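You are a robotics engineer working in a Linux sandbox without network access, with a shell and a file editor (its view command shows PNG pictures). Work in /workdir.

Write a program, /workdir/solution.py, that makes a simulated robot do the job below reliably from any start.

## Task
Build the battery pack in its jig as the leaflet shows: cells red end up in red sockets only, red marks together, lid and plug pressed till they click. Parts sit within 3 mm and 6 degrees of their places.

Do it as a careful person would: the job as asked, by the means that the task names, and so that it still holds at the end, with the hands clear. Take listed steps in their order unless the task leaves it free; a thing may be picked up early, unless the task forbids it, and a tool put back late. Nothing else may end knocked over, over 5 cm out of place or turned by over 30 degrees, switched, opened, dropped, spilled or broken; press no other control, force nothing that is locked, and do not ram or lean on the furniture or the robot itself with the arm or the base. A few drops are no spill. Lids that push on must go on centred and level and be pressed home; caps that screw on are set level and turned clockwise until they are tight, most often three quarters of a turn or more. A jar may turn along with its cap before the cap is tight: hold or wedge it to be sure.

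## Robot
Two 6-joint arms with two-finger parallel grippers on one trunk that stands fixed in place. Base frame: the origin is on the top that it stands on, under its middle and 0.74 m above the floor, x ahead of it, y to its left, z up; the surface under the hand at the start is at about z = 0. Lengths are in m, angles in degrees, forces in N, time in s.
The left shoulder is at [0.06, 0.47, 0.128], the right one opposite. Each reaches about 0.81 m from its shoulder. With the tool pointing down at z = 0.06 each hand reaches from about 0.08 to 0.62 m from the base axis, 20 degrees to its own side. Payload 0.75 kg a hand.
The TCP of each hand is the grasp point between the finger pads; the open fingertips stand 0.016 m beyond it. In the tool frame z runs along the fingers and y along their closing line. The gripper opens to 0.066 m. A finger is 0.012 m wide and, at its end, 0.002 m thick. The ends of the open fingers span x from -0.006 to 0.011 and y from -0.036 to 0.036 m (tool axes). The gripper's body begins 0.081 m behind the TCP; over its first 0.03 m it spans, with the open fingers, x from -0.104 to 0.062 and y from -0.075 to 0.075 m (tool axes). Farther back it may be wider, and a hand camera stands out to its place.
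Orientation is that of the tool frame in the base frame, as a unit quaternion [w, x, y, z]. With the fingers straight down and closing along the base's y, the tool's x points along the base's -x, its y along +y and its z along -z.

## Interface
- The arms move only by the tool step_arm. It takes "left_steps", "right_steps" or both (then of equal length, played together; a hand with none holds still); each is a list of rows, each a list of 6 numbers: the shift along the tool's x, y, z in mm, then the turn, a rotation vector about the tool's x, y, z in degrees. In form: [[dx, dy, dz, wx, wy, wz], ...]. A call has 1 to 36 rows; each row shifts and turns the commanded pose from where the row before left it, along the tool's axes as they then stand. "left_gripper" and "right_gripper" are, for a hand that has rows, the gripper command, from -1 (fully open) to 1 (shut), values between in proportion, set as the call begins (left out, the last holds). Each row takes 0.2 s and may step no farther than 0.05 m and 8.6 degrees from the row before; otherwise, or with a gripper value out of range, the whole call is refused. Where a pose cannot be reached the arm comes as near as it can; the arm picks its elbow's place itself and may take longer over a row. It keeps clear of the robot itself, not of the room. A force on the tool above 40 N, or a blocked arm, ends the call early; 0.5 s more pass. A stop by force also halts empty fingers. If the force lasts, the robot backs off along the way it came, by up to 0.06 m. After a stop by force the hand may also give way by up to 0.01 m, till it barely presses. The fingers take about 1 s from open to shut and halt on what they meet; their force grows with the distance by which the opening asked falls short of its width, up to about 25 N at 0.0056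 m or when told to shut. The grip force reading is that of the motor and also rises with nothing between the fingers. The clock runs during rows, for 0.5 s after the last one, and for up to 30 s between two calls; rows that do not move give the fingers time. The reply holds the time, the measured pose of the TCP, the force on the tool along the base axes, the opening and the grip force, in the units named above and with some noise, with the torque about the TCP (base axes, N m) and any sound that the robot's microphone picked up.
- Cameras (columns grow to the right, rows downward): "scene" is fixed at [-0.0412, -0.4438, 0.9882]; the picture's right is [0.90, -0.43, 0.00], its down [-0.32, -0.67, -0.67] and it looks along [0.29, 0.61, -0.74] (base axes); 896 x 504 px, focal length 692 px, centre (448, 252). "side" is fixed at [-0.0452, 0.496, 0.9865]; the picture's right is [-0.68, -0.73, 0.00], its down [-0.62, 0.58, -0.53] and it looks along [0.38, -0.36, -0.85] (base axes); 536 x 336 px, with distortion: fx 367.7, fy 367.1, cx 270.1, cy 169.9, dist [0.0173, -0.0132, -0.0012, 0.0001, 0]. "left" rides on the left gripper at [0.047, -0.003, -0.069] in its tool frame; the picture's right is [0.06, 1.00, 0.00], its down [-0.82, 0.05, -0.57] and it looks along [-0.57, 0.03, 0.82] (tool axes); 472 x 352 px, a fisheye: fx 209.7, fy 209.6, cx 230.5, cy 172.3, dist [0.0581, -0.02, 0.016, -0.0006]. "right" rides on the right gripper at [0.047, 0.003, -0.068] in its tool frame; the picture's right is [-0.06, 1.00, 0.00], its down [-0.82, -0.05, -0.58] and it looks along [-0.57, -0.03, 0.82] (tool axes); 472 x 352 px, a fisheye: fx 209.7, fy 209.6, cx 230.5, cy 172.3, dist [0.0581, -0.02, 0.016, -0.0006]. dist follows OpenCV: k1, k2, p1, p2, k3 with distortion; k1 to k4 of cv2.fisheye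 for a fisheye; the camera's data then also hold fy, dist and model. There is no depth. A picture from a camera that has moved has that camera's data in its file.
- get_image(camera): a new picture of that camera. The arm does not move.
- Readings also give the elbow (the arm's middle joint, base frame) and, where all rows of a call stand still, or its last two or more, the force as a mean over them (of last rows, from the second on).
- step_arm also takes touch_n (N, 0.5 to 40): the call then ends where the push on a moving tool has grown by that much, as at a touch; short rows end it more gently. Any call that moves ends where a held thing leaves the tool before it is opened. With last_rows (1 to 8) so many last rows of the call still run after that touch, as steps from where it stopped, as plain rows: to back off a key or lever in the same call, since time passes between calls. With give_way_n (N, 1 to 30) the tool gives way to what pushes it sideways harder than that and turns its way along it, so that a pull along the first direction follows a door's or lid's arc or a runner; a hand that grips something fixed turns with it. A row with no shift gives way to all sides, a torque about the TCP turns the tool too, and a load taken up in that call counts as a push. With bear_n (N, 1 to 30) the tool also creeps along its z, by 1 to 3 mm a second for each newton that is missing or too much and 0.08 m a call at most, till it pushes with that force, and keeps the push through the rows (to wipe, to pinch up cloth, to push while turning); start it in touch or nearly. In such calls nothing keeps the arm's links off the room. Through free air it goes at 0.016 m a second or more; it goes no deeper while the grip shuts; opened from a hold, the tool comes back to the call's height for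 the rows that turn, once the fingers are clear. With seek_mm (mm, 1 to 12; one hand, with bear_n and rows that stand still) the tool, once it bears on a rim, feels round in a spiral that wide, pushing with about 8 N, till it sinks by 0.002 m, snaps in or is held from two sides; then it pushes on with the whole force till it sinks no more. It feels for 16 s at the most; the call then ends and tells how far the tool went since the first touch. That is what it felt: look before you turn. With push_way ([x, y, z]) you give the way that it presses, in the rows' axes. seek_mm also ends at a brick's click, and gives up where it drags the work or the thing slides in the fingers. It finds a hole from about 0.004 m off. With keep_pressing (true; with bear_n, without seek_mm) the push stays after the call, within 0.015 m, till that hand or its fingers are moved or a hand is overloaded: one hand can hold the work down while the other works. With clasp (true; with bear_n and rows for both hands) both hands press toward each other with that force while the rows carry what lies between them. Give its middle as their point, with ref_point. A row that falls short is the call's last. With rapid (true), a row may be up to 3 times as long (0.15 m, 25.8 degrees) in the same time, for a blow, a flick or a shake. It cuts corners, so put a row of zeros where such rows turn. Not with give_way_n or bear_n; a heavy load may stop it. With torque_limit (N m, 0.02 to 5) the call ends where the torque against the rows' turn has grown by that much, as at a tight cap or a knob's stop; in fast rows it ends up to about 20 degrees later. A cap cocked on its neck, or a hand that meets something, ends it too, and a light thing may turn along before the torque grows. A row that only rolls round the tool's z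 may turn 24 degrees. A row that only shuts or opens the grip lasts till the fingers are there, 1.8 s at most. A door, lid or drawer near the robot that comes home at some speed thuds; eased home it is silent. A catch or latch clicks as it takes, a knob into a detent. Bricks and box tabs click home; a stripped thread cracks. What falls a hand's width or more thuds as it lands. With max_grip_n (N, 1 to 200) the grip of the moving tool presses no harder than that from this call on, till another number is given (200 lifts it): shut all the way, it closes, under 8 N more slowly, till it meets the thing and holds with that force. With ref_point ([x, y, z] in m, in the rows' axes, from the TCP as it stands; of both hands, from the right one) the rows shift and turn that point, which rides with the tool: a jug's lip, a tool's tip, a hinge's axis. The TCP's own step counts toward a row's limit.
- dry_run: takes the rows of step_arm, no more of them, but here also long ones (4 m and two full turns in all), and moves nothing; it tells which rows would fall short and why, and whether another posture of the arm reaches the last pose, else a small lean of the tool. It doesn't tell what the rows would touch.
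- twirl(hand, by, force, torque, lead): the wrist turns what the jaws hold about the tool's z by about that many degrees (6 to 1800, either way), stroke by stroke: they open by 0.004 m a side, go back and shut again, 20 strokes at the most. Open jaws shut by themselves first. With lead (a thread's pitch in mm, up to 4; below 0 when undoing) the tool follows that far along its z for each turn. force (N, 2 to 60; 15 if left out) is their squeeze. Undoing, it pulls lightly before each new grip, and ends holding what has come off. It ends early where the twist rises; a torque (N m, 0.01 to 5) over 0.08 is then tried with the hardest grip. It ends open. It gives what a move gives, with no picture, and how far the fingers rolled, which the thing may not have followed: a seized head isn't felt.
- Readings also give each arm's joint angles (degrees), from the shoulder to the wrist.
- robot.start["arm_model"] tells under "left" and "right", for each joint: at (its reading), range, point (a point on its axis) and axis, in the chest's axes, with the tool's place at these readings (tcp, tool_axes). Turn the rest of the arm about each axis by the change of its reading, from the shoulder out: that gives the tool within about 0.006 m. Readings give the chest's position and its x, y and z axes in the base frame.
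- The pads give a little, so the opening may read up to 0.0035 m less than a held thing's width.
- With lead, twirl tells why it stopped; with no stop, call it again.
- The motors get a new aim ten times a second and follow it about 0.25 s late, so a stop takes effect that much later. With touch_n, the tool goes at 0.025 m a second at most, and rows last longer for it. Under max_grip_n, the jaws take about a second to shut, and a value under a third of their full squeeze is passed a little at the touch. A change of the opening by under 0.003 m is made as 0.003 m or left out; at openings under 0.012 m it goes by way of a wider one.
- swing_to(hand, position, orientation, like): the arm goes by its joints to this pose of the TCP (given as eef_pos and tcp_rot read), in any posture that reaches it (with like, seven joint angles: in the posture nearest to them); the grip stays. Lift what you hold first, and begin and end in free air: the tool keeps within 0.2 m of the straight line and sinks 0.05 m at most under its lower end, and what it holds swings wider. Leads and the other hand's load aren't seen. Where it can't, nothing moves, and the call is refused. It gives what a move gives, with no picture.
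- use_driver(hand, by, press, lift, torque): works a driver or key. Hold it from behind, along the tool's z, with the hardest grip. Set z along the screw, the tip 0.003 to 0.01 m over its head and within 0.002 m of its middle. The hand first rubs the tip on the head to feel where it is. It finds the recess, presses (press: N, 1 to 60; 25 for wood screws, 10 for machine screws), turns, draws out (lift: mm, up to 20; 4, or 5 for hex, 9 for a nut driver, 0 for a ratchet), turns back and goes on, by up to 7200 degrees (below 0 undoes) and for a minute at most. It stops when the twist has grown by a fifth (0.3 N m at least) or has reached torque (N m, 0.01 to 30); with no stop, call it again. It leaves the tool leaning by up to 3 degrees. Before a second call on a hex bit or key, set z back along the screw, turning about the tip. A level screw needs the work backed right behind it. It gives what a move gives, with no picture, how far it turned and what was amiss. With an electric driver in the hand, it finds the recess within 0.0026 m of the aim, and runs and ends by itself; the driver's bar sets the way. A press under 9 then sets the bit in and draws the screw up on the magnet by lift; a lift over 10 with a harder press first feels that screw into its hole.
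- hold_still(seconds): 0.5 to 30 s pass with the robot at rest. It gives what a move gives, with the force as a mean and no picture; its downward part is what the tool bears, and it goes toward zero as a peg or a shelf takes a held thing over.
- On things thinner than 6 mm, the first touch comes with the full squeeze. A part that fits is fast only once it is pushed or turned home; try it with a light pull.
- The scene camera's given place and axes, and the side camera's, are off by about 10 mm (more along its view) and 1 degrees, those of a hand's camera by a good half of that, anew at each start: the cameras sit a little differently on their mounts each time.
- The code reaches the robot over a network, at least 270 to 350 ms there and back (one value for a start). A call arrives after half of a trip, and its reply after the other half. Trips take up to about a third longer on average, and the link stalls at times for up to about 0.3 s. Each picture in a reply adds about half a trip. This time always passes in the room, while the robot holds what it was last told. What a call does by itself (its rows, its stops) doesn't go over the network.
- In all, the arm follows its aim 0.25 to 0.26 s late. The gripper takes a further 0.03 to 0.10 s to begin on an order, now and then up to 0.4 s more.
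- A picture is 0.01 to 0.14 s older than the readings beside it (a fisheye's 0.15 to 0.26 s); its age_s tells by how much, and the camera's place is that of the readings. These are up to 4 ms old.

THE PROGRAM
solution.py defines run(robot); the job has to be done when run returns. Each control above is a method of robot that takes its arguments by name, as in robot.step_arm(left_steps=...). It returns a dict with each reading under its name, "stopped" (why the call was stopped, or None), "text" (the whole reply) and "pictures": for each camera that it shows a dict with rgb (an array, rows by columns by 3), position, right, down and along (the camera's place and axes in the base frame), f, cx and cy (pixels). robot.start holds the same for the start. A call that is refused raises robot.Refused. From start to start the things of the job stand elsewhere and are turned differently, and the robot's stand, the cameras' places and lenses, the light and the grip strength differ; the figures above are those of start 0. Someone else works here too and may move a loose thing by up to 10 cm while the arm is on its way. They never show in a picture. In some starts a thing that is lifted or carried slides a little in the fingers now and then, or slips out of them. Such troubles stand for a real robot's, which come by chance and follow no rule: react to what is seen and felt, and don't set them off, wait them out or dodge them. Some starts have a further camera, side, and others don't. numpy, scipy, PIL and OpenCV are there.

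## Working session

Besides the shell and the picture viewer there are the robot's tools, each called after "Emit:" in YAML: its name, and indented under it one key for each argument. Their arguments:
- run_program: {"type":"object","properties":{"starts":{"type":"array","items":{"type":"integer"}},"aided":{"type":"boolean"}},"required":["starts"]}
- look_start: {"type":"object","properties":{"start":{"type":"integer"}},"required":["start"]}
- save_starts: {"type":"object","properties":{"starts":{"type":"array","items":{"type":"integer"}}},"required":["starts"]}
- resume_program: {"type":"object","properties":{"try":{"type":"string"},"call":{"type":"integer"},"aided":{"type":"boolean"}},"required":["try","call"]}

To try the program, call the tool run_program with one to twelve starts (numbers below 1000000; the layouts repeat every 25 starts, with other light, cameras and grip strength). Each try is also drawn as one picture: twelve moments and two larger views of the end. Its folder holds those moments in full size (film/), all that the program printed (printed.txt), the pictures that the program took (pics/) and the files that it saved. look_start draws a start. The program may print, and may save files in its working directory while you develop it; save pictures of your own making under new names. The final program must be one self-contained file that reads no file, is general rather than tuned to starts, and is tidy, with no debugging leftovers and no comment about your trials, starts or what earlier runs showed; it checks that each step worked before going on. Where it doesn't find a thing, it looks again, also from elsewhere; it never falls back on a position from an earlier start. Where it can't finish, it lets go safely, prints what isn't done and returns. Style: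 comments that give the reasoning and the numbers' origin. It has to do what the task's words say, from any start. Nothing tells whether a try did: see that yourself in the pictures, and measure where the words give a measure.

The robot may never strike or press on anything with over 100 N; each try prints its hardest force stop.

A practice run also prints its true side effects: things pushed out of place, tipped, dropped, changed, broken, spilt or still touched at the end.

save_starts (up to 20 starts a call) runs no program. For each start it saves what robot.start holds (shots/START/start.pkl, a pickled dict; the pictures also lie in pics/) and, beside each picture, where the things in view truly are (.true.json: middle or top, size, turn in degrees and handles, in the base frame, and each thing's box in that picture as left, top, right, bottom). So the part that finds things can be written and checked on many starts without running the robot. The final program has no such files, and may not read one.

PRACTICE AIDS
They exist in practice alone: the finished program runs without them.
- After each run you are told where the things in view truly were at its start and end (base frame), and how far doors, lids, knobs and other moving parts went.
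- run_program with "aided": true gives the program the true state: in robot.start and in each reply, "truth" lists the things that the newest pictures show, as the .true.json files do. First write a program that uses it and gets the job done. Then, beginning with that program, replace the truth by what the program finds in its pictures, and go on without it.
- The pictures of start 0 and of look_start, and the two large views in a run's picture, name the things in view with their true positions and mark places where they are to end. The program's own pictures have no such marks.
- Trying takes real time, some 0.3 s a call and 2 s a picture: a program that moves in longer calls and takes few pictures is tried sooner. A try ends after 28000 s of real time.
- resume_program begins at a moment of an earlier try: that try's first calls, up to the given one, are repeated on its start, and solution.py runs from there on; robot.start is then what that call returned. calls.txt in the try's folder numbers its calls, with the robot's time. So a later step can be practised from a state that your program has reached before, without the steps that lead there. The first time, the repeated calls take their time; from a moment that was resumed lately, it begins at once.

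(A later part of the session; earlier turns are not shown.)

View /tmp/m0.png

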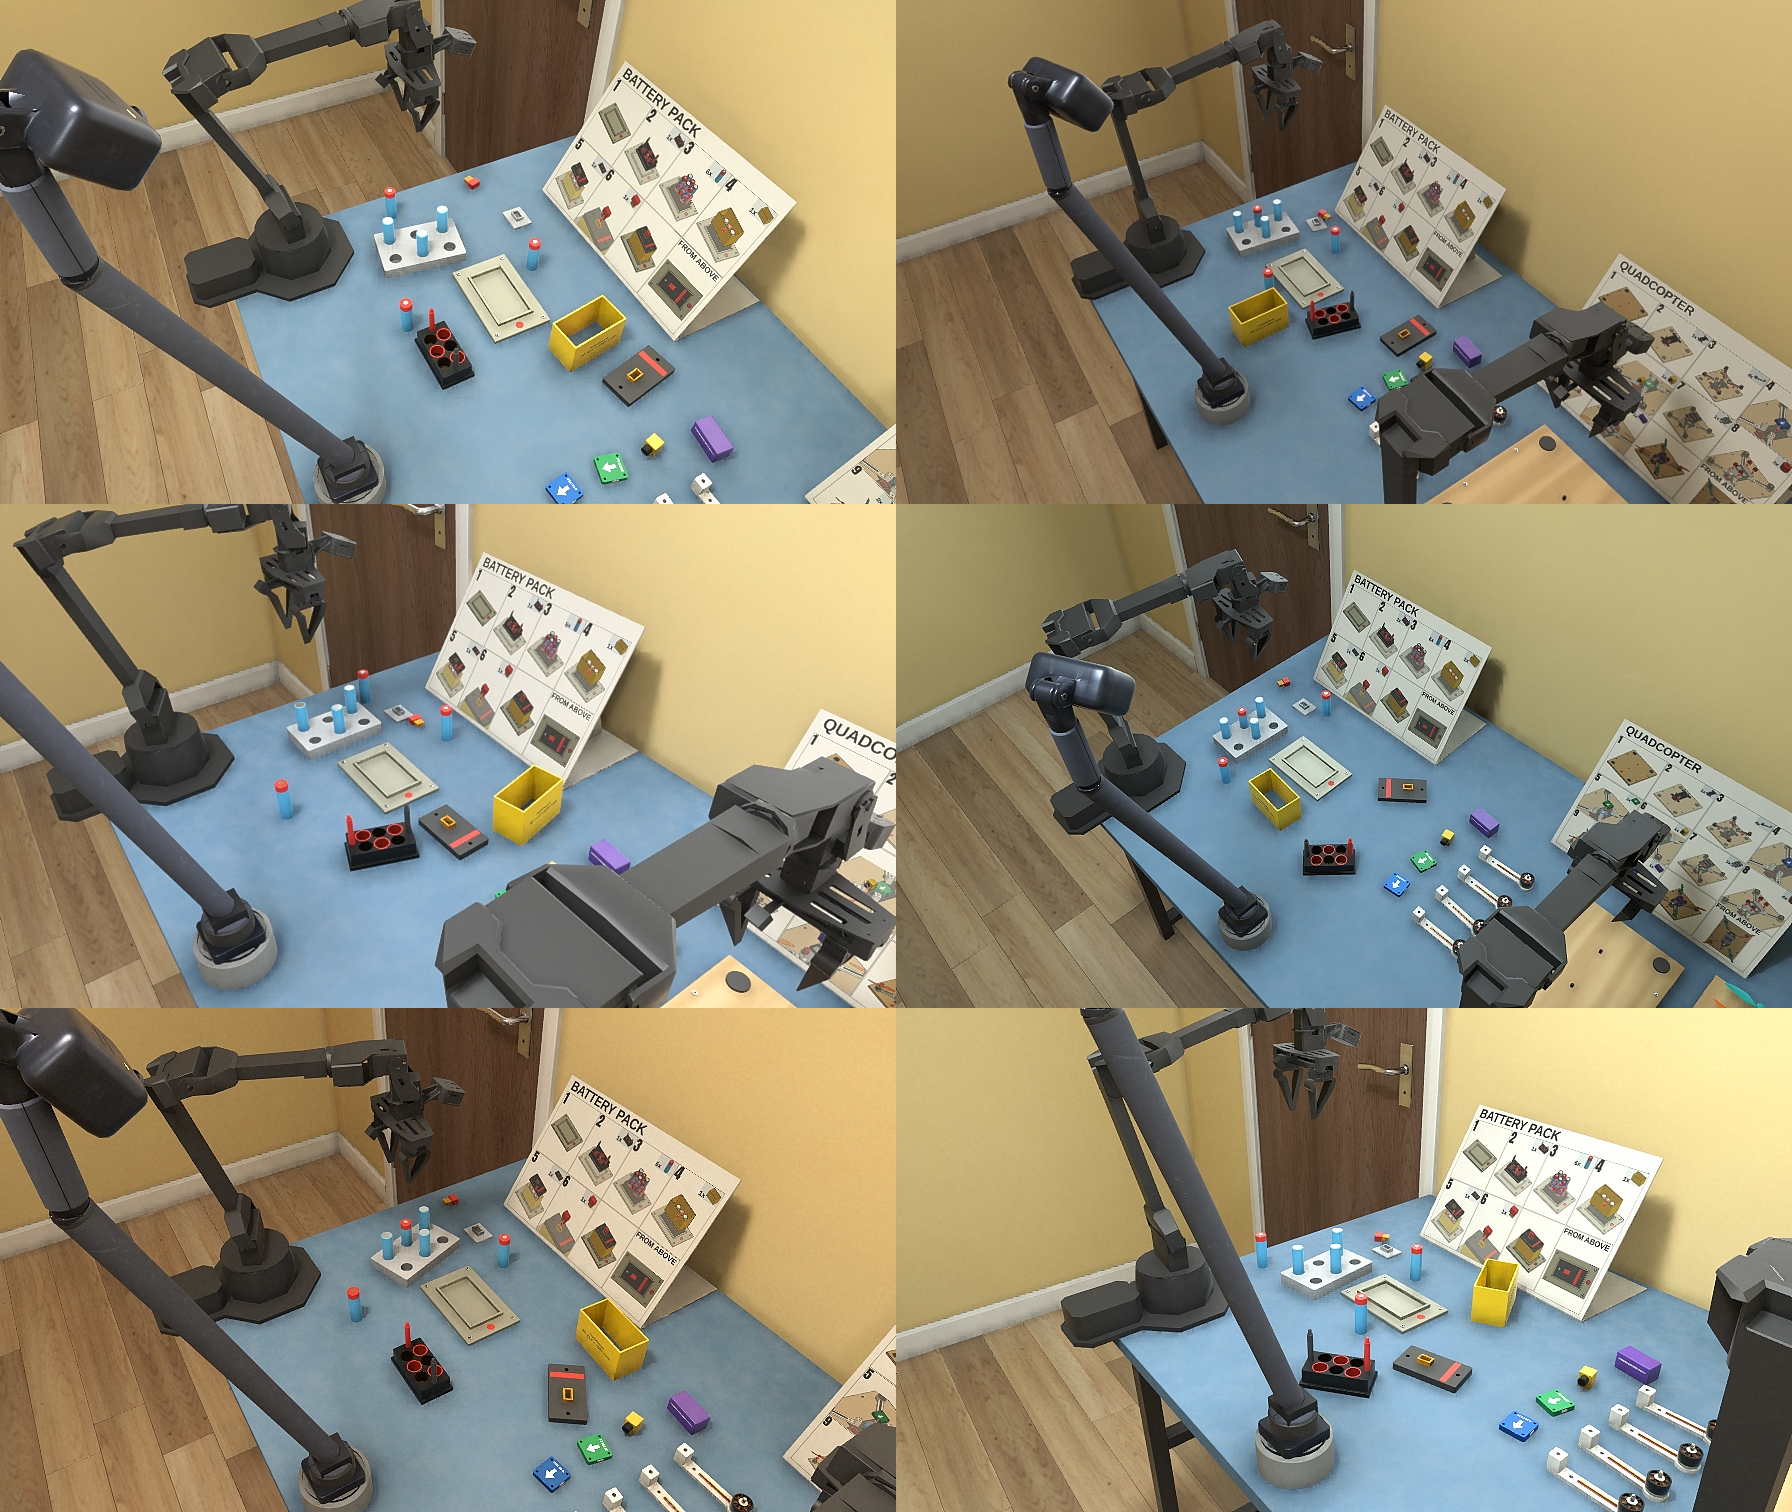

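View /tmp/m6.png

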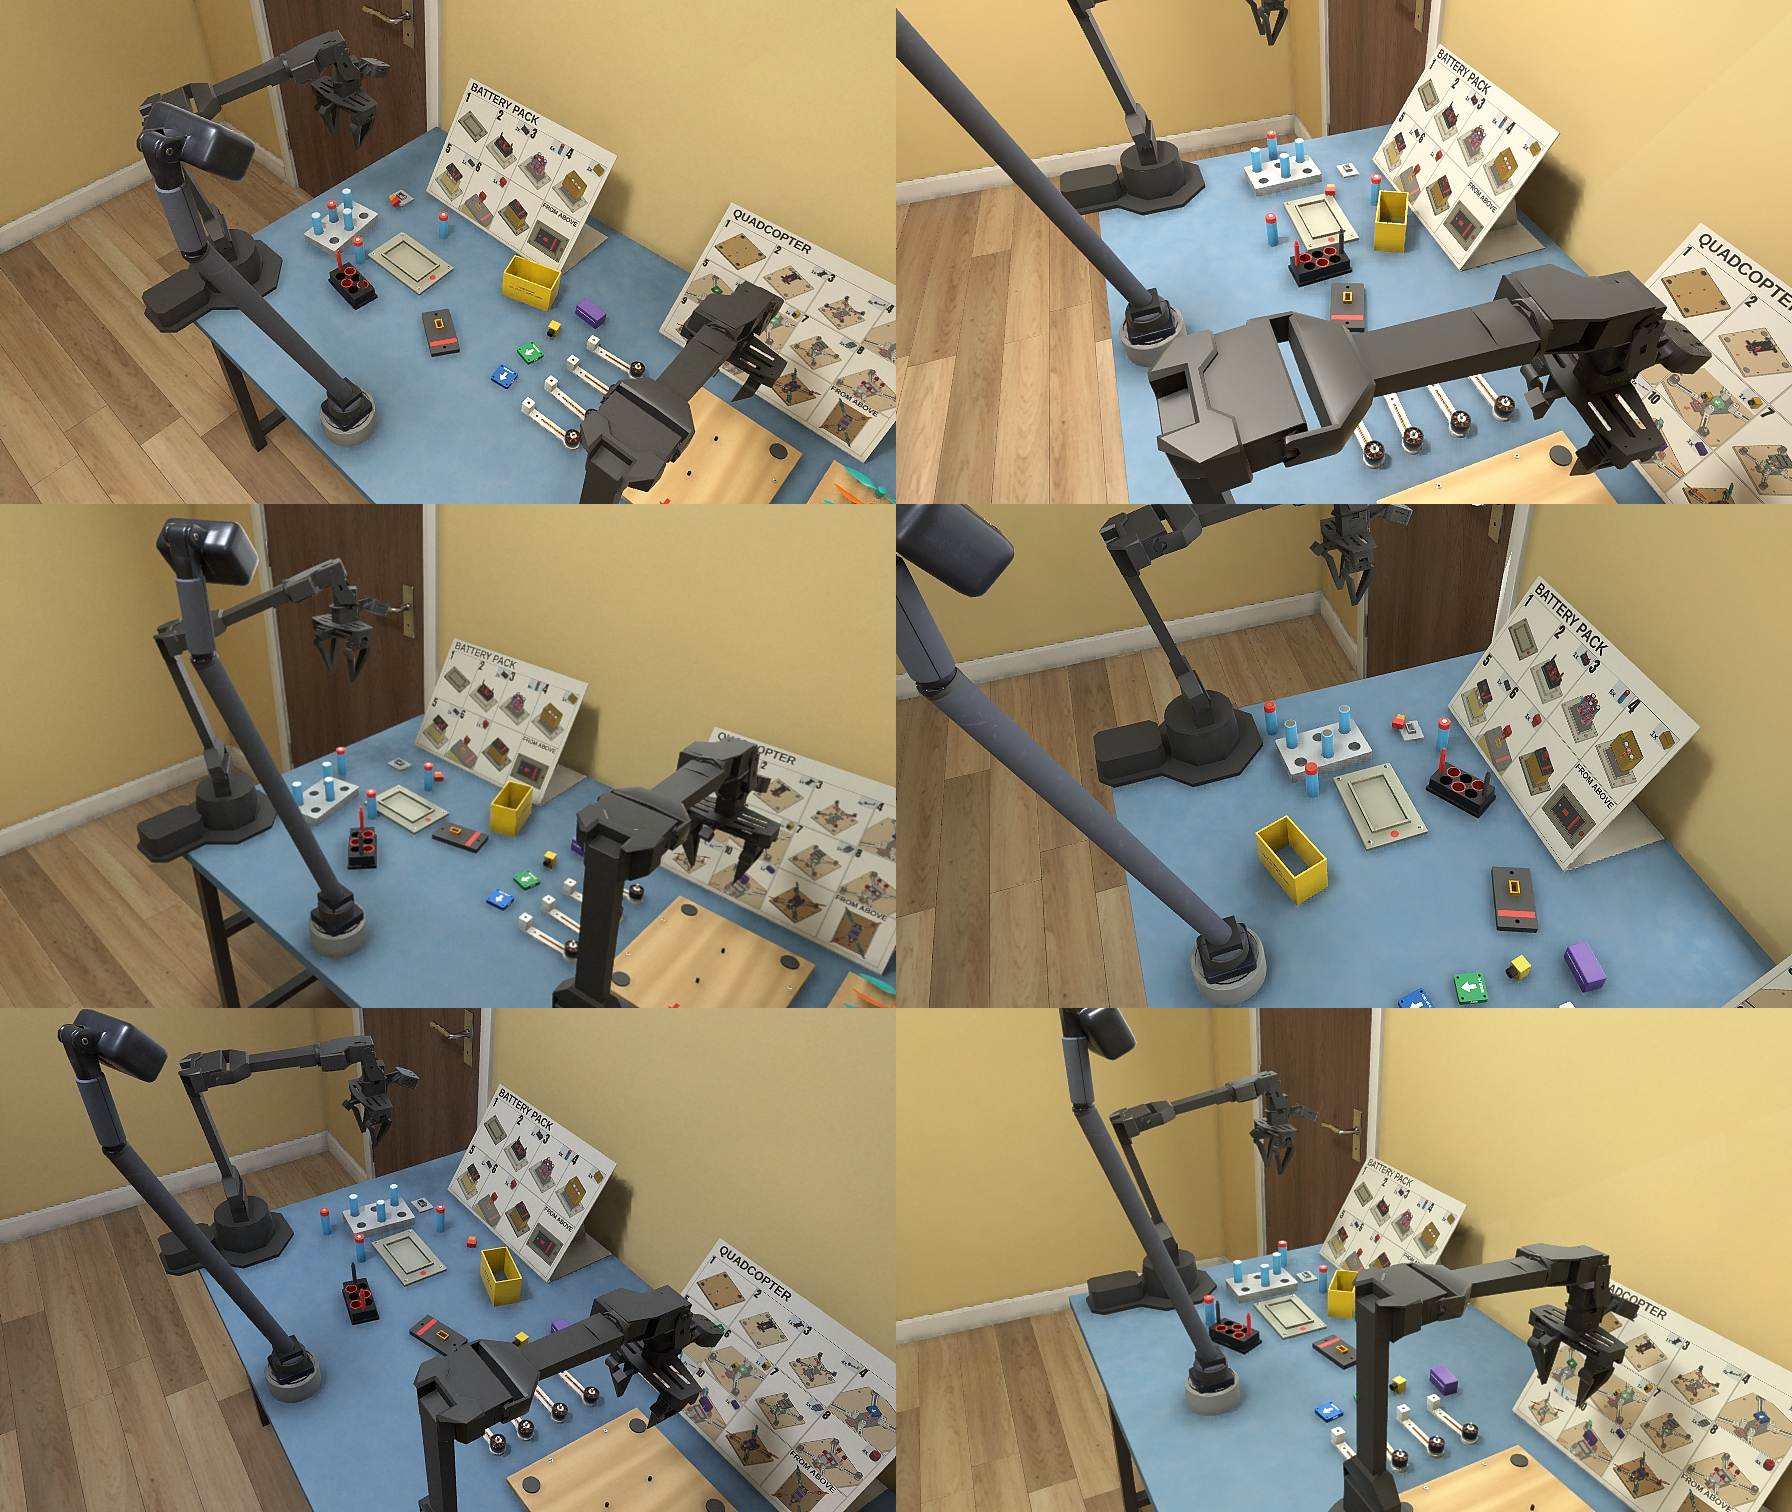

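```bash
cd /workdir; cat > lay.py <<'E'
import json,glob,pickle
import numpy as np
def things(i):
    out=[]
    for f in sorted(glob.glob(f'shots/{i}/pics/*.true.json')):
        for t in json.load(open(f))['things']:
            if not any(t['name']==o['name'] and t['centre']==o['centre'] for o in out): out.append(t)
    return out
if __name__=='__main__':
  for i in range(27):
    T=things(i)
    d=pickle.load(open(f'shots/{i}/start.pkl','rb'))
    print(i, np.round(d['pictures']['scene']['position'],2), d['pictures']['scene']['f'], d['chest position'], d['arm_model']['left']['point'][0])
    for n in ['pack base','pack casing','contact lid','safety plug','cell stand']:
        print('   ',n[-6:],[(t['centre'],t['yaw'],t['tilt']) for t in T if t['name']==n],end='')
    print()
    print('    cells',[(t['centre'],t['tilt']) for t in T if t['name']=='pack cell'])
    print('    ',set(t['name'] for t in T)-{'pack base','pack casing','contact lid','safety plug','cell stand','pack cell'})
E
python3 lay.py
```

```text
0 [-0.04 -0.44  0.99] 692.4 [0.0001, -0.0, 0.128] [0.06, 0.47, -0.048]
    k base [([0.215, 0.142, 0.043], 91.0, 0)]    casing [([0.44, 0.064, 0.035], -172.0, 0)]    ct lid [([0.487, -0.027, 0.01], 11.0, 0)]    y plug [([0.449, 0.504, 0.007], 15.0, 90)]     stand [([0.277, 0.38, 0.011], -99.0, 0)]
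    cells [([0.186, 0.227, 0.035], 0), ([0.229, 0.412, 0.04], 180), ([0.264, 0.49, 0.035], 0), ([0.273, 0.356, 0.04], 180), ([0.449, 0.254, 0.035], 0), ([0.332, 0.396, 0.04], 180)]
     {'motor arm', 'leaflet'}
1 [-0.25 -0.81  1.09] 692.4 [0.0001, 0.0001, 0.1279] [0.06, 0.47, -0.048]
    k base [([0.287, 0.058, 0.043], 165.0, 0)]    casing [([0.153, 0.135, 0.035], 0.0, 0)]    ct lid [([0.399, -0.062, 0.01], 3.0, 0)]    y plug [([0.471, 0.38, 0.01], -149.0, 76)]     stand [([0.306, 0.401, 0.011], -97.0, 0)]
    cells [([0.221, 0.216, 0.035], 0), ([0.257, 0.431, 0.04], 180), ([0.308, 0.425, 0.04], 0), ([0.303, 0.377, 0.04], 180), ([0.423, 0.256, 0.035], 0), ([0.36, 0.419, 0.04], 180)]
     {'plug stand', 'motor arm', 'leaflet'}
2 [-0.1  -0.64  0.75] 692.4 [-0.0, 0.0001, 0.1279] [0.06, 0.47, -0.048]
    k base [([0.256, 0.06, 0.043], 160.0, 0)]    casing [([0.485, -0.018, 0.035], 13.0, 0)]    ct lid [([0.37, 0.028, 0.01], -87.0, 0)]    y plug [([0.496, 0.325, 0.007], 179.0, 90)]     stand [([0.35, 0.39, 0.011], -90.0, 0)]
    cells [([0.173, 0.225, 0.035], 0), ([0.298, 0.414, 0.04], 180), ([0.458, 0.461, 0.035], 0), ([0.35, 0.366, 0.04], 180), ([0.514, 0.25, 0.035], 0), ([0.402, 0.414, 0.04], 180)]
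     {'motor arm', 'leaflet'}
3 [-0.31 -0.62  1.22] 692.4 [-0.0001, -0.0001, 0.128] [0.06, 0.47, -0.048]
    k base [([0.214, -0.005, 0.043], -43.0, 0)]    casing [([0.227, 0.179, 0.035], 86.0, 0)]    ct lid [([0.461, 0.018, 0.01], 132.0, 0)]    y plug [([0.505, 0.478, 0.007], 74.0, 90)]     stand [([0.326, 0.39, 0.011], -92.0, 0)]
    cells [([0.199, 0.321, 0.035], 0), ([0.275, 0.416, 0.04], 180), ([0.327, 0.414, 0.04], 0), ([0.325, 0.366, 0.04], 180), ([0.511, 0.32, 0.035], 0), ([0.379, 0.412, 0.04], 180)]
     {'motor arm', 'leaflet'}
4 [-0.13 -0.54  0.9 ] 692.4 [-0.0, -0.0, 0.1278] [0.06, 0.47, -0.048]
    k base [([0.206, 0.12, 0.043], 89.0, 0)]    casing [([0.5, -0.004, 0.035], 86.0, 0)]    ct lid [([0.384, -0.038, 0.01], 53.0, 0)]    y plug [([0.492, 0.494, 0.007], 87.0, 90)]     stand [([0.344, 0.382, 0.011], -72.0, 0)]
    cells [([0.171, 0.292, 0.035], 0), ([0.288, 0.388, 0.04], 180), ([0.337, 0.405, 0.04], 0), ([0.352, 0.359, 0.04], 180), ([0.476, 0.272, 0.035], 0), ([0.386, 0.421, 0.04], 180)]
     {'leaflet', 'motor arm', 'plug stand'}
5 [-0.36 -0.58  0.66] 692.4 [0.0, -0.0001, 0.1281] [0.06, 0.47, -0.048]
    k base [([0.146, 0.098, 0.043], -53.0, 0)]    casing [([0.488, 0.09, 0.035], 30.0, 0)]    ct lid [([0.274, 0.027, 0.01], -73.0, 0)]    y plug [([0.517, 0.427, 0.007], -140.0, 90)]     stand [([0.328, 0.37, 0.011], -83.0, 0)]
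    cells [([0.258, 0.182, 0.035], 0), ([0.274, 0.387, 0.04], 180), ([0.255, 0.486, 0.035], 0), ([0.331, 0.346, 0.04], 180), ([0.455, 0.257, 0.035], 0), ([0.377, 0.4, 0.04], 180)]
     {'motor arm', 'leaflet'}
6 [-0.36 -0.61  1.15] 692.4 [0.0002, -0.0001, 0.128] [0.06, 0.47, -0.048]
    k base [([0.217, 0.248, 0.043], 83.0, 0)]    casing [([0.478, -0.037, 0.035], 107.0, 0)]    ct lid [([0.264, 0.025, 0.01], -124.0, 0)]    y plug [([0.474, 0.391, 0.012], -19.0, 90)]     stand [([0.322, 0.409, 0.011], -81.0, 0)]
    cells [([0.284, 0.3, 0.035], 0), ([0.267, 0.424, 0.04], 180), ([0.318, 0.432, 0.04], 0), ([0.325, 0.385, 0.04], 180), ([0.475, 0.223, 0.035], 0), ([0.369, 0.44, 0.04], 180)]
     {'motor arm', 'leaflet'}
7 [ 0.07 -0.7   0.74] 581.0 [-0.0, 0.0001, 0.128] [0.06, 0.47, -0.048]
    k base [([0.312, 0.074, 0.043], -178.0, 0)]    casing [([0.481, 0.124, 0.035], -118.0, 0)]    ct lid [([0.323, -0.039, 0.01], -112.0, 0)]    y plug [([0.415, 0.299, 0.015], -23.0, 90)]     stand [([0.335, 0.401, 0.011], -88.0, 0)]
    cells [([0.251, 0.182, 0.035], 0), ([0.282, 0.423, 0.04], 180), ([0.339, 0.493, 0.035], 0), ([0.336, 0.377, 0.04], 180), ([0.494, 0.234, 0.035], 0), ([0.386, 0.427, 0.04], 180)]
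     {'motor arm', 'leaflet'}
8 [-0.52 -0.76  0.88] 692.4 [0.0, -0.0001, 0.1281] [0.06, 0.47, -0.048]
    k base [([0.186, 0.16, 0.043], 50.0, 0)]    casing [([0.494, 0.016, 0.035], -161.0, 0)]    ct lid [([0.366, 0.051, 0.01], -75.0, 0)]    y plug [([0.51, 0.26, 0.007], -38.0, 90)]     stand []
    cells [([0.286, 0.246, 0.035], 0), ([0.184, 0.379, 0.04], 180), ([0.358, 0.446, 0.035], 0), ([0.246, 0.345, 0.04], 180), ([0.457, 0.241, 0.035], 0), ([0.285, 0.404, 0.04], 180)]
     {'motor arm', 'leaflet', 'bottom plate'}
9 [-0.01 -0.51  0.92] 692.4 [0.0, 0.0002, 0.1281] [0.06, 0.47, -0.048]
    k base [([0.455, 0.191, 0.043], 122.0, 0)]    casing [([0.131, 0.132, 0.035], 107.0, 0)]    ct lid [([0.433, -0.033, 0.01], -114.0, 0)]    y plug [([0.423, 0.39, 0.013], -40.0, 90)]     stand [([0.262, 0.368, 0.011], -88.0, 0)]
    cells [([0.212, 0.281, 0.035], 0), ([0.209, 0.39, 0.04], 180), ([0.188, 0.459, 0.035], 0), ([0.263, 0.344, 0.04], 180), ([0.472, 0.305, 0.035], 0), ([0.313, 0.394, 0.04], 180)]
     {'plug stand', 'motor arm', 'leaflet'}
10 [-0.18 -0.87  1.04] 692.4 [0.0, 0.0001, 0.128] [0.06, 0.47, -0.048]
    k base [([0.197, 0.128, 0.043], -103.0, 0)]    casing [([0.486, 0.023, 0.035], 73.0, 0)]    ct lid [([0.294, -0.039, 0.01], 109.0, 0)]    y plug [([0.514, 0.184, 0.007], -38.0, 90)]     stand [([0.362, 0.374, 0.011], -96.0, 0)]
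    cells [([0.263, 0.262, 0.035], 0), ([0.313, 0.403, 0.04], 180), ([0.234, 0.394, 0.035], 0), ([0.36, 0.35, 0.04], 180), ([0.476, 0.267, 0.035], 0), ([0.416, 0.392, 0.04], 180)]
     {'leaflet', 'motor arm', 'plug stand'}
11 [-0.33 -1.05  0.81] 692.4 [0.0001, 0.0, 0.1279] [0.06, 0.47, -0.048]
    k base [([0.111, 0.176, 0.043], -62.0, 0)]    casing [([0.398, 0.201, 0.035], 51.0, 0)]    ct lid [([0.288, 0.028, 0.01], 100.0, 0)]    y plug [([0.446, 0.31, 0.007], 169.0, 90)]     stand [([0.26, 0.373, 0.011], -91.0, 0)]
    cells [([0.089, 0.268, 0.035], 0), ([0.208, 0.398, 0.04], 180), ([0.361, 0.468, 0.035], 0), ([0.259, 0.349, 0.04], 180), ([0.388, 0.29, 0.035], 0), ([0.312, 0.397, 0.04], 180)]
     {'plug stand', 'motor arm', 'leaflet'}
12 [-0.32 -0.73  1.11] 692.4 [0.0, -0.0001, 0.1279] [0.06, 0.47, -0.048]
    k base [([0.203, 0.035, 0.043], -70.0, 0)]    casing [([0.221, 0.172, 0.035], -68.0, 0)]    ct lid [([0.461, 0.02, 0.01], -52.0, 0)]    y plug [([0.465, 0.382, 0.012], 150.0, 90)]     stand [([0.306, 0.381, 0.011], -76.0, 0)]
    cells [([0.157, 0.321, 0.035], 0), ([0.249, 0.392, 0.04], 180), ([0.441, 0.495, 0.035], 0), ([0.311, 0.357, 0.04], 180), ([0.464, 0.282, 0.035], 0), ([0.35, 0.416, 0.04], 180)]
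     {'motor arm', 'leaflet'}
13 [-0.11 -0.65  0.79] 692.4 [0.0, -0.0001, 0.1279] [0.06, 0.47, -0.048]
    k base [([0.247, 0.079, 0.043], -20.0, 0)]    casing [([0.441, -0.01, 0.035], -82.0, 0)]    ct lid [([0.244, -0.059, 0.01], -169.0, 0)]    y plug [([0.472, 0.508, 0.007], -180.0, 90)]     stand [([0.319, 0.373, 0.011], -72.0, 0)]
    cells [([0.172, 0.278, 0.035], 0), ([0.262, 0.38, 0.04], 180), ([0.25, 0.504, 0.035], 0), ([0.327, 0.351, 0.04], 180), ([0.479, 0.18, 0.035], 0), ([0.361, 0.413, 0.04], 180)]
     {'motor arm', 'leaflet'}
14 [0.01 0.82 0.74] 692.4 [-0.0, 0.0001, 0.128] [0.06, 0.47, -0.048]
    k base [([0.43, -0.062, 0.043], -13.0, 0)]    casing [([0.399, 0.123, 0.035], -146.0, 0)]    ct lid [([0.231, 0.032, 0.01], -74.0, 0)]    y plug [([0.417, 0.499, 0.007], 1.0, 90)]     stand [([0.263, 0.414, 0.011], -86.0, 0)]
    cells [([0.123, 0.305, 0.035], 0), ([0.209, 0.435, 0.04], 180), ([0.261, 0.438, 0.04], 0), ([0.264, 0.39, 0.04], 180), ([0.382, 0.283, 0.035], 0), ([0.313, 0.442, 0.04], 180)]
     {'speed controller', 'flight controller', 'plug stand', 'click-in battery', 'flight camera'}
15 [0.17 0.89 0.7 ] 692.4 [0.0, -0.0, 0.1279] [0.06, 0.47, -0.048]
    k base [([0.199, 0.189, 0.043], 2.0, 0)]    casing [([0.482, -0.044, 0.035], -36.0, 0)]    ct lid [([0.327, 0.005, 0.01], -87.0, 0)]    y plug [([0.523, 0.389, 0.011], 97.0, 96)]     stand [([0.35, 0.39, 0.011], -90.0, 0)]
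    cells [([0.226, 0.272, 0.035], 0), ([0.298, 0.414, 0.04], 180), ([0.388, 0.503, 0.035], 0), ([0.35, 0.366, 0.04], 180), ([0.499, 0.271, 0.035], 0), ([0.402, 0.414, 0.04], 180)]
     {'speed controller', 'flight controller', 'plug stand', 'click-in battery', 'flight camera'}
16 [-0.16 -0.76  1.13] 692.4 [-0.0003, 0.0, 0.1278] [0.06, 0.47, -0.048]
    k base [([0.17, 0.215, 0.043], 124.0, 0)]    casing [([0.508, 0.109, 0.035], -130.0, 0)]    ct lid [([0.381, 0.007, 0.01], 105.0, 0)]    y plug [([0.531, 0.342, 0.007], -28.0, 90)]     stand [([0.296, 0.386, 0.011], -93.0, 0)]
    cells [([0.298, 0.082, 0.035], 0), ([0.245, 0.412, 0.04], 180), ([0.272, 0.489, 0.035], 0), ([0.295, 0.362, 0.04], 180), ([0.479, 0.202, 0.035], 0), ([0.349, 0.407, 0.04], 180)]
     {'motor arm', 'leaflet'}
17 [-0.49 -0.8   0.95] 692.4 [-0.0002, 0.0, 0.128] [0.06, 0.47, -0.048]
    k base [([0.181, 0.173, 0.043], -29.0, 0)]    casing [([0.206, 0.003, 0.035], -100.0, 0)]    ct lid [([0.396, 0.018, 0.01], 61.0, 0)]    y plug [([0.481, 0.288, 0.007], -116.0, 90)]     stand [([0.351, 0.377, 0.011], -97.0, 0)]
    cells [([0.185, 0.303, 0.035], 0), ([0.302, 0.407, 0.04], 180), ([0.329, 0.49, 0.035], 0), ([0.348, 0.353, 0.04], 180), ([0.499, 0.098, 0.035], 0), ([0.405, 0.395, 0.04], 180)]
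     {'motor arm', 'leaflet'}
18 [-0.07 -0.48  0.99] 692.4 [-0.0001, 0.0, 0.1281] [0.06, 0.47, -0.048]
    k base [([0.178, -0.053, 0.043], -129.0, 0)]    casing [([0.5, 0.255, 0.035], -140.0, 0)]    ct lid [([0.438, 0.067, 0.01], -102.0, 0)]    y plug [([0.55, 0.449, 0.007], -76.0, 90)]     stand []
    cells [([0.253, 0.217, 0.035], 0), ([0.196, 0.378, 0.04], 180), ([0.298, 0.466, 0.035], 0), ([0.258, 0.343, 0.04], 180), ([0.408, 0.331, 0.035], 0), ([0.297, 0.402, 0.04], 180)]
     {'plug stand', 'motor arm', 'leaflet'}
19 [-0.15 -0.36  0.64] 683.7 [0.0002, 0.0001, 0.1278] [0.06, 0.47, -0.048]
    k base [([0.142, 0.039, 0.043], 100.0, 0)]    casing [([0.237, 0.099, 0.035], -98.0, 0)]    ct lid [([0.383, 0.013, 0.01], 77.0, 0)]    y plug [([0.468, 0.432, 0.007], -109.0, 90)]     stand [([0.339, 0.398, 0.011], -80.0, 0)]
    cells [([0.202, 0.299, 0.035], 0), ([0.283, 0.412, 0.04], 180), ([0.473, 0.504, 0.035], 0), ([0.343, 0.375, 0.04], 180), ([0.394, 0.384, 0.04], 0), ([0.386, 0.431, 0.04], 180)]
     {'speed controller', 'motor arm', 'flight controller', 'click-in battery', 'flight camera'}
20 [ 0.02 -0.71  0.77] 625.8 [-0.0001, 0.0003, 0.1279] [0.06, 0.47, -0.048]
    k base [([0.162, 0.141, 0.043], -88.0, 0)]    casing [([0.457, 0.252, 0.035], 157.0, 0)]    ct lid [([0.283, 0.015, 0.01], -80.0, 0)]    y plug [([0.427, 0.439, 0.007], 24.0, 90)]     stand [([0.307, 0.373, 0.011], -92.0, 0)]
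    cells [([0.192, 0.294, 0.035], 0), ([0.256, 0.399, 0.04], 180), ([0.205, 0.486, 0.035], 0), ([0.306, 0.349, 0.04], 180), ([0.358, 0.347, 0.04], 0), ([0.36, 0.395, 0.04], 180)]
     {'plug stand', 'motor arm', 'leaflet'}
21 [ 0.02 -0.61  0.87] 574.0 [0.0001, -0.0001, 0.1281] [0.06, 0.47, -0.048]
    k base [([0.478, 0.08, 0.043], 162.0, 0)]    casing [([0.222, 0.257, 0.035], 128.0, 0)]    ct lid [([0.358, -0.001, 0.01], -83.0, 0)]    y plug [([0.499, 0.481, 0.007], 101.0, 90)]     stand [([0.35, 0.39, 0.011], -90.0, 0)]
    cells [([0.206, 0.159, 0.035], 0), ([0.298, 0.414, 0.04], 180), ([0.215, 0.419, 0.035], 0), ([0.35, 0.366, 0.04], 180), ([0.443, 0.346, 0.035], 0), ([0.402, 0.414, 0.04], 180)]
     {'motor arm', 'leaflet'}
22 [-0.12  1.45  1.04] 692.4 [-0.0001, -0.0, 0.1279] [0.06, 0.47, -0.048]
    k base [([0.2, 0.194, 0.043], 39.0, 0)]    casing [([0.488, 0.031, 0.035], 53.0, 0)]    ct lid [([0.237, 0.017, 0.01], -114.0, 0)]    y plug [([0.46, 0.466, 0.007], 100.0, 90)]     stand [([0.261, 0.399, 0.011], -89.0, 0)]
    cells [([0.205, 0.281, 0.035], 0), ([0.209, 0.422, 0.04], 180), ([0.429, 0.346, 0.035], 0), ([0.262, 0.375, 0.04], 180), ([0.477, 0.141, 0.035], 0), ([0.313, 0.424, 0.04], 180)]
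     {'motor arm', 'leaflet'}
23 [-0.5  -1.03  1.31] 692.4 [0.0003, 0.0001, 0.1279] [0.06, 0.47, -0.048]
    k base [([0.205, 0.159, 0.043], -62.0, 0)]    casing [([0.272, -0.013, 0.035], 114.0, 0)]    ct lid [([0.437, 0.04, 0.01], -110.0, 0)]    y plug [([0.508, 0.307, 0.007], -145.0, 90)]     stand [([0.347, 0.387, 0.011], -90.0, 0)]
    cells [([0.208, 0.36, 0.035], 0), ([0.295, 0.411, 0.04], 180), ([0.227, 0.406, 0.035], 0), ([0.348, 0.363, 0.04], 180), ([0.439, 0.375, 0.035], 0), ([0.399, 0.411, 0.04], 180)]
     {'motor arm', 'leaflet'}
24 [-0.25 -0.92  0.99] 692.4 [0.0002, 0.0002, 0.1281] [0.06, 0.47, -0.048]
    k base [([0.142, 0.211, 0.043], 10.0, 0)]    casing [([0.474, 0.049, 0.035], 63.0, 0)]    ct lid [([0.27, 0.033, 0.01], -104.0, 0)]    y plug [([0.472, 0.412, 0.011], 119.0, 90)]     stand [([0.287, 0.402, 0.011], -82.0, 0)]
    cells [([0.243, 0.243, 0.035], 0), ([0.233, 0.419, 0.04], 180), ([0.284, 0.426, 0.04], 0), ([0.291, 0.378, 0.04], 180), ([0.496, 0.283, 0.035], 0), ([0.336, 0.433, 0.04], 180)]
     {'motor arm', 'leaflet'}
25 [-0.23 -0.88  1.02] 692.4 [0.0001, 0.0, 0.1279] [0.06, 0.47, -0.048]
    k base [([0.215, 0.142, 0.043], 91.0, 0)]    casing [([0.44, 0.064, 0.035], -172.0, 0)]    ct lid [([0.487, -0.027, 0.01], 11.0, 0)]    y plug [([0.449, 0.504, 0.007], 15.0, 90)]     stand [([0.277, 0.38, 0.011], -99.0, 0)]
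    cells [([0.186, 0.227, 0.035], 0), ([0.229, 0.412, 0.04], 180), ([0.264, 0.49, 0.035], 0), ([0.273, 0.356, 0.04], 180), ([0.449, 0.254, 0.035], 0), ([0.332, 0.396, 0.04], 180)]
     {'motor arm', 'leaflet'}
26 [-0.04  1.08  0.83] 692.4 [-0.0002, 0.0, 0.1279] [0.06, 0.47, -0.048]
    k base [([0.287, 0.058, 0.043], 165.0, 0)]    casing [([0.153, 0.135, 0.035], 0.0, 0)]    ct lid [([0.399, -0.062, 0.01], 3.0, 0)]    y plug [([0.471, 0.38, 0.01], -149.0, 76)]     stand [([0.306, 0.401, 0.011], -97.0, 0)]
    cells [([0.221, 0.216, 0.035], 0), ([0.257, 0.431, 0.04], 180), ([0.308, 0.425, 0.04], 0), ([0.303, 0.377, 0.04], 180), ([0.423, 0.256, 0.035], 0), ([0.36, 0.419, 0.04], 180)]
     {'plug stand', 'motor arm', 'leaflet'}
```

```bash
cd /workdir; python3 -c "
import cv2, numpy as np
im=cv2.imread('shots/19/pics/000_scene.png'); cv2.imwrite('/tmp/a.png',cv2.resize(im,None,fx=2,fy=2,interpolation=cv2.INTER_CUBIC))
im=cv2.imread('shots/9/pics/000_scene.png')[50:400,500:830]; cv2.imwrite('/tmp/b.png',cv2.resize(im,None,fx=4,fy=4,interpolation=cv2.INTER_CUBIC))
"
```

```text
(no output)
```

View /tmp/a.png

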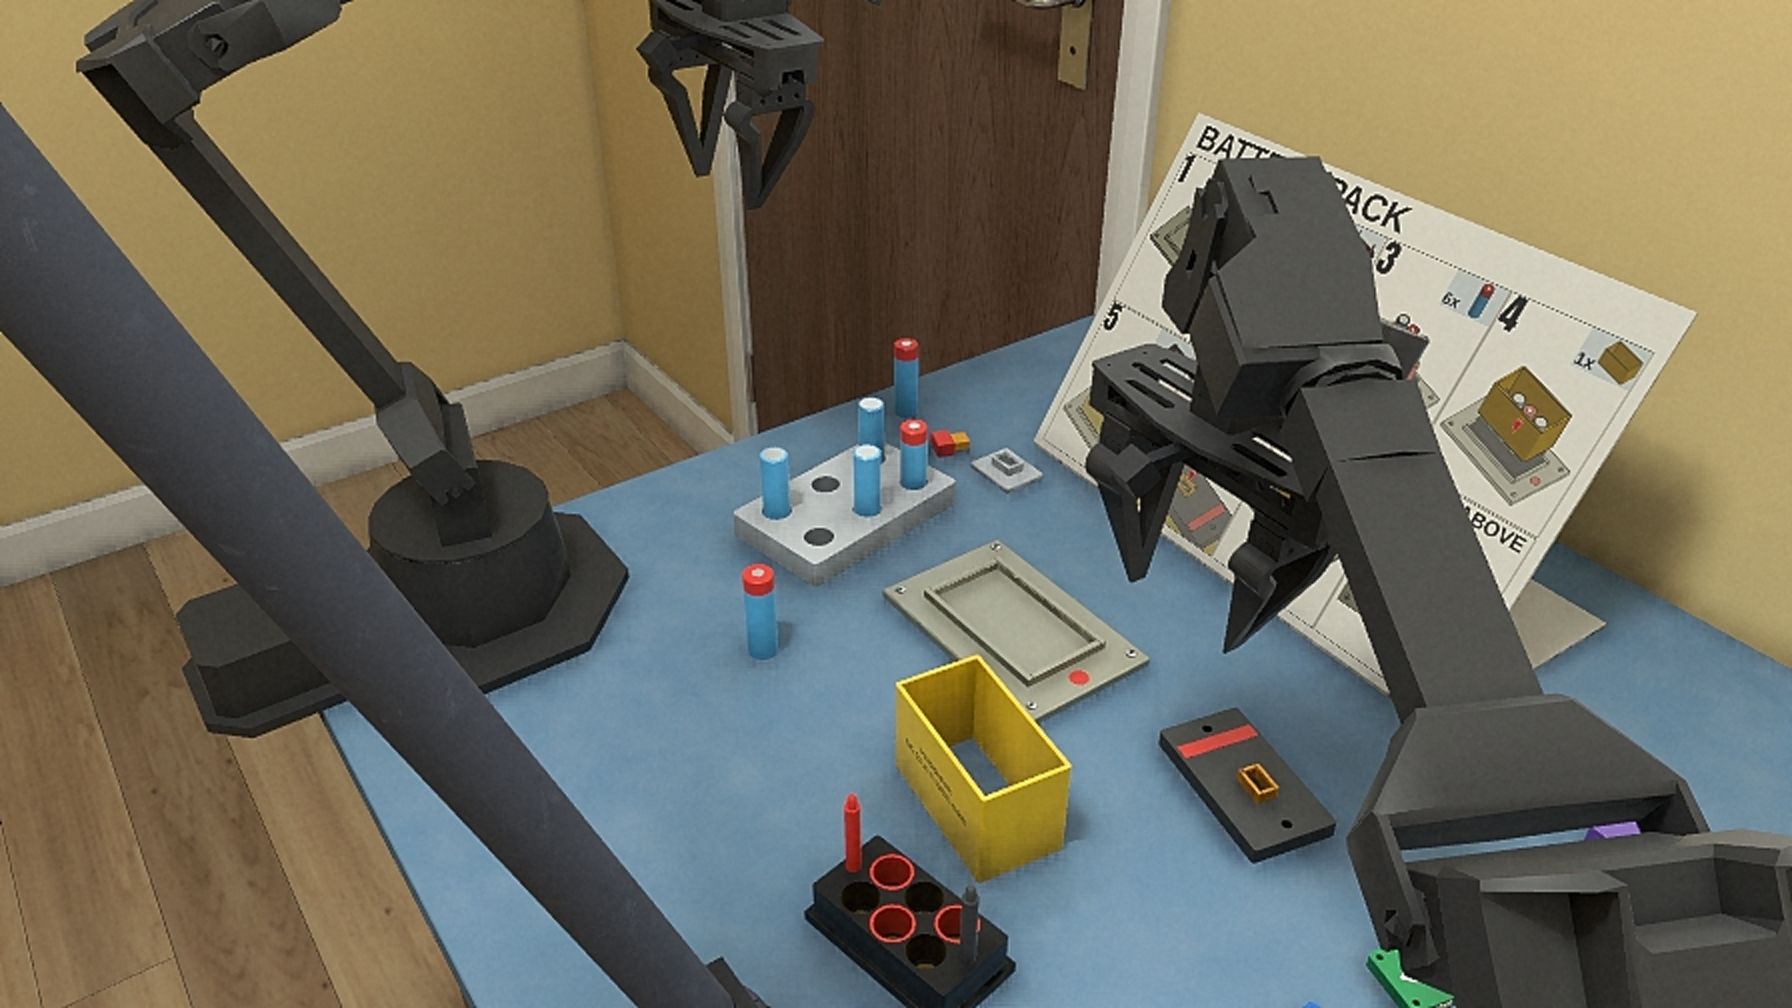

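View /tmp/b.png

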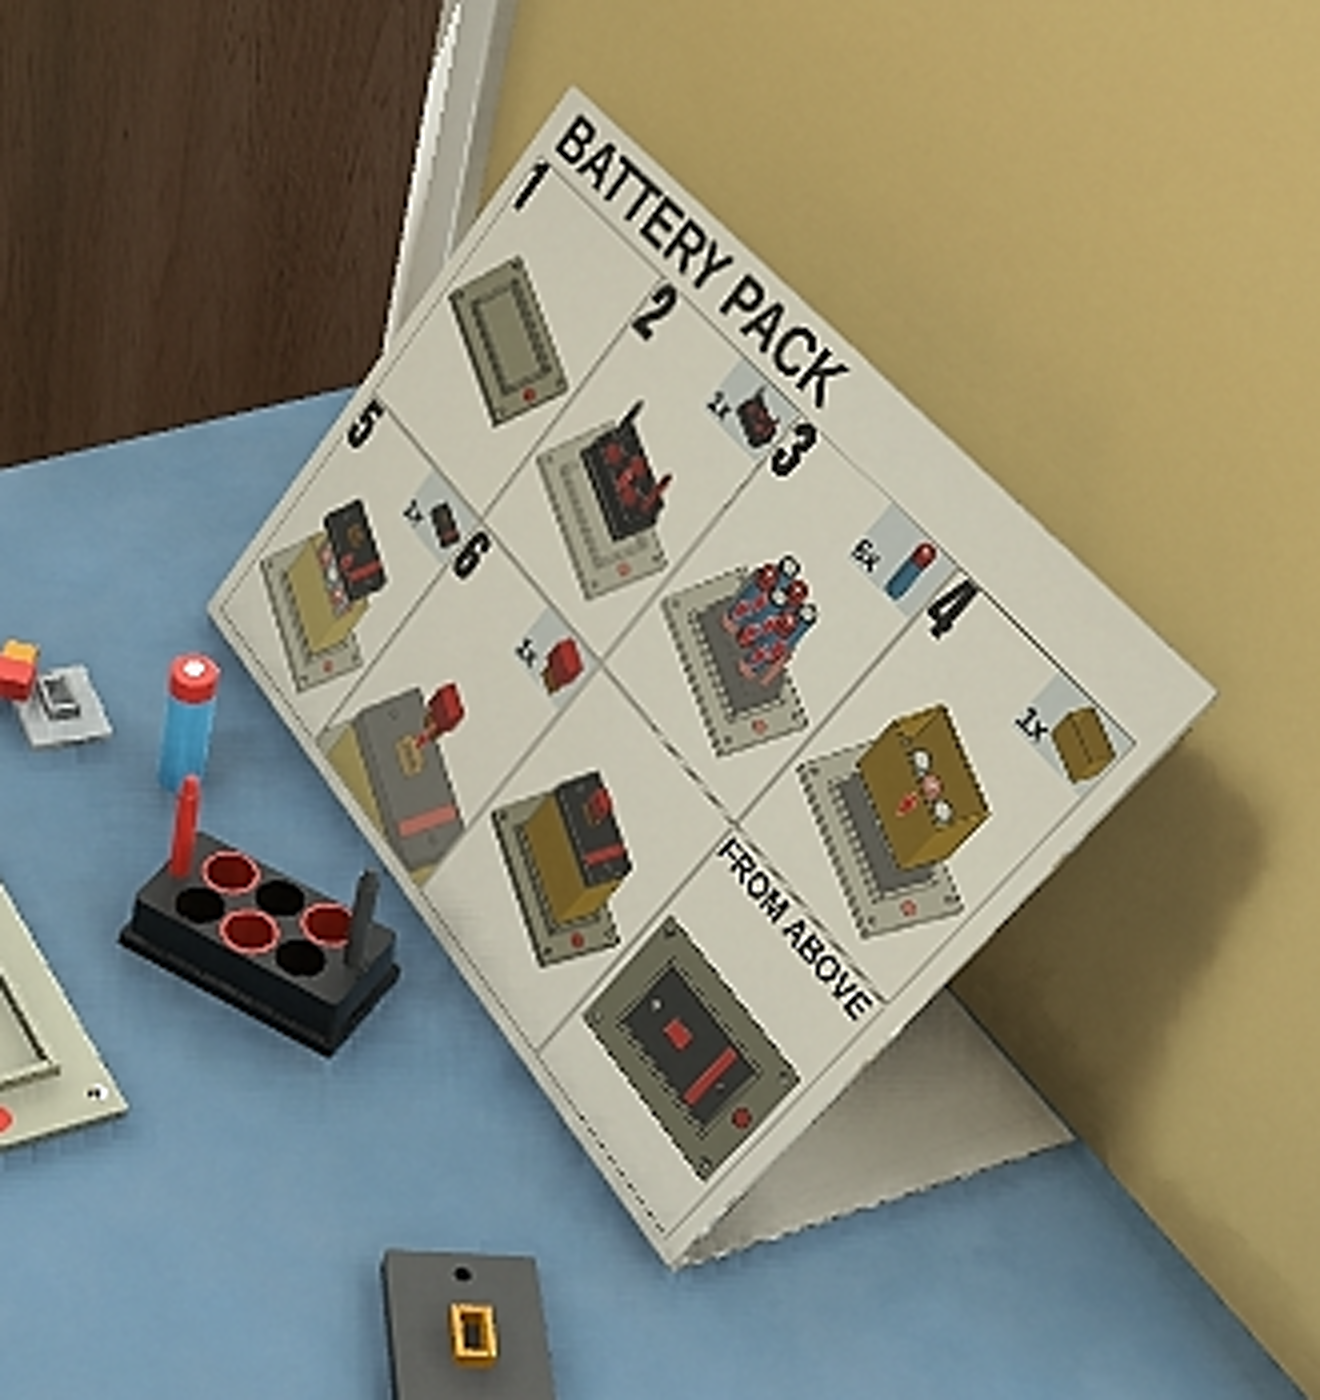

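Emit:
look_start:
  start: 19

```text
time: 0.0
left_eef_pos: [0.2667, 0.4156, 0.3042]
left_tcp_rot: [-0.004, 0.0, 1.0, 0.003]
left_ft_force: [-0.3, -0.2, 0.2]
left_ft_torque: [-0.03, 0.0, -0.02]
left_opening: 0.066
left_gripper_force: 0.0
left_joint angles: [14.9, -25.1, 0.0, 99.9, -0.2, 105.9, 14.8]
left_elbow: [-0.0111, 0.4892, 0.425]
right_eef_pos: [0.2889, 0.0065, 0.2098]
right_tcp_rot: [-0.004, -0.003, 1.0, -0.007]
right_ft_force: [0.3, 0.5, -0.9]
right_ft_torque: [0.04, -0.05, 0.03]
right_opening: 0.066
right_gripper_force: 0.0
right_joint angles: [64.3, 44.1, 0.0, 24.8, 0.1, 112.0, 64.0]
right_elbow: [0.169, -0.2432, 0.3022]
chest position: [0.0002, 0.0001, 0.1278]
chest axes: [[1.0, 0.0004, 0.0], [-0.0004, 1.0, 0.0], [0.0, 0.0, 1.0]]
pictures: runs/003_start19/pics/000_scene.png, runs/003_start19/pics/000_right.png, runs/003_start19/pics/000_left.png, runs/003_start19/pics/000_side.png
```

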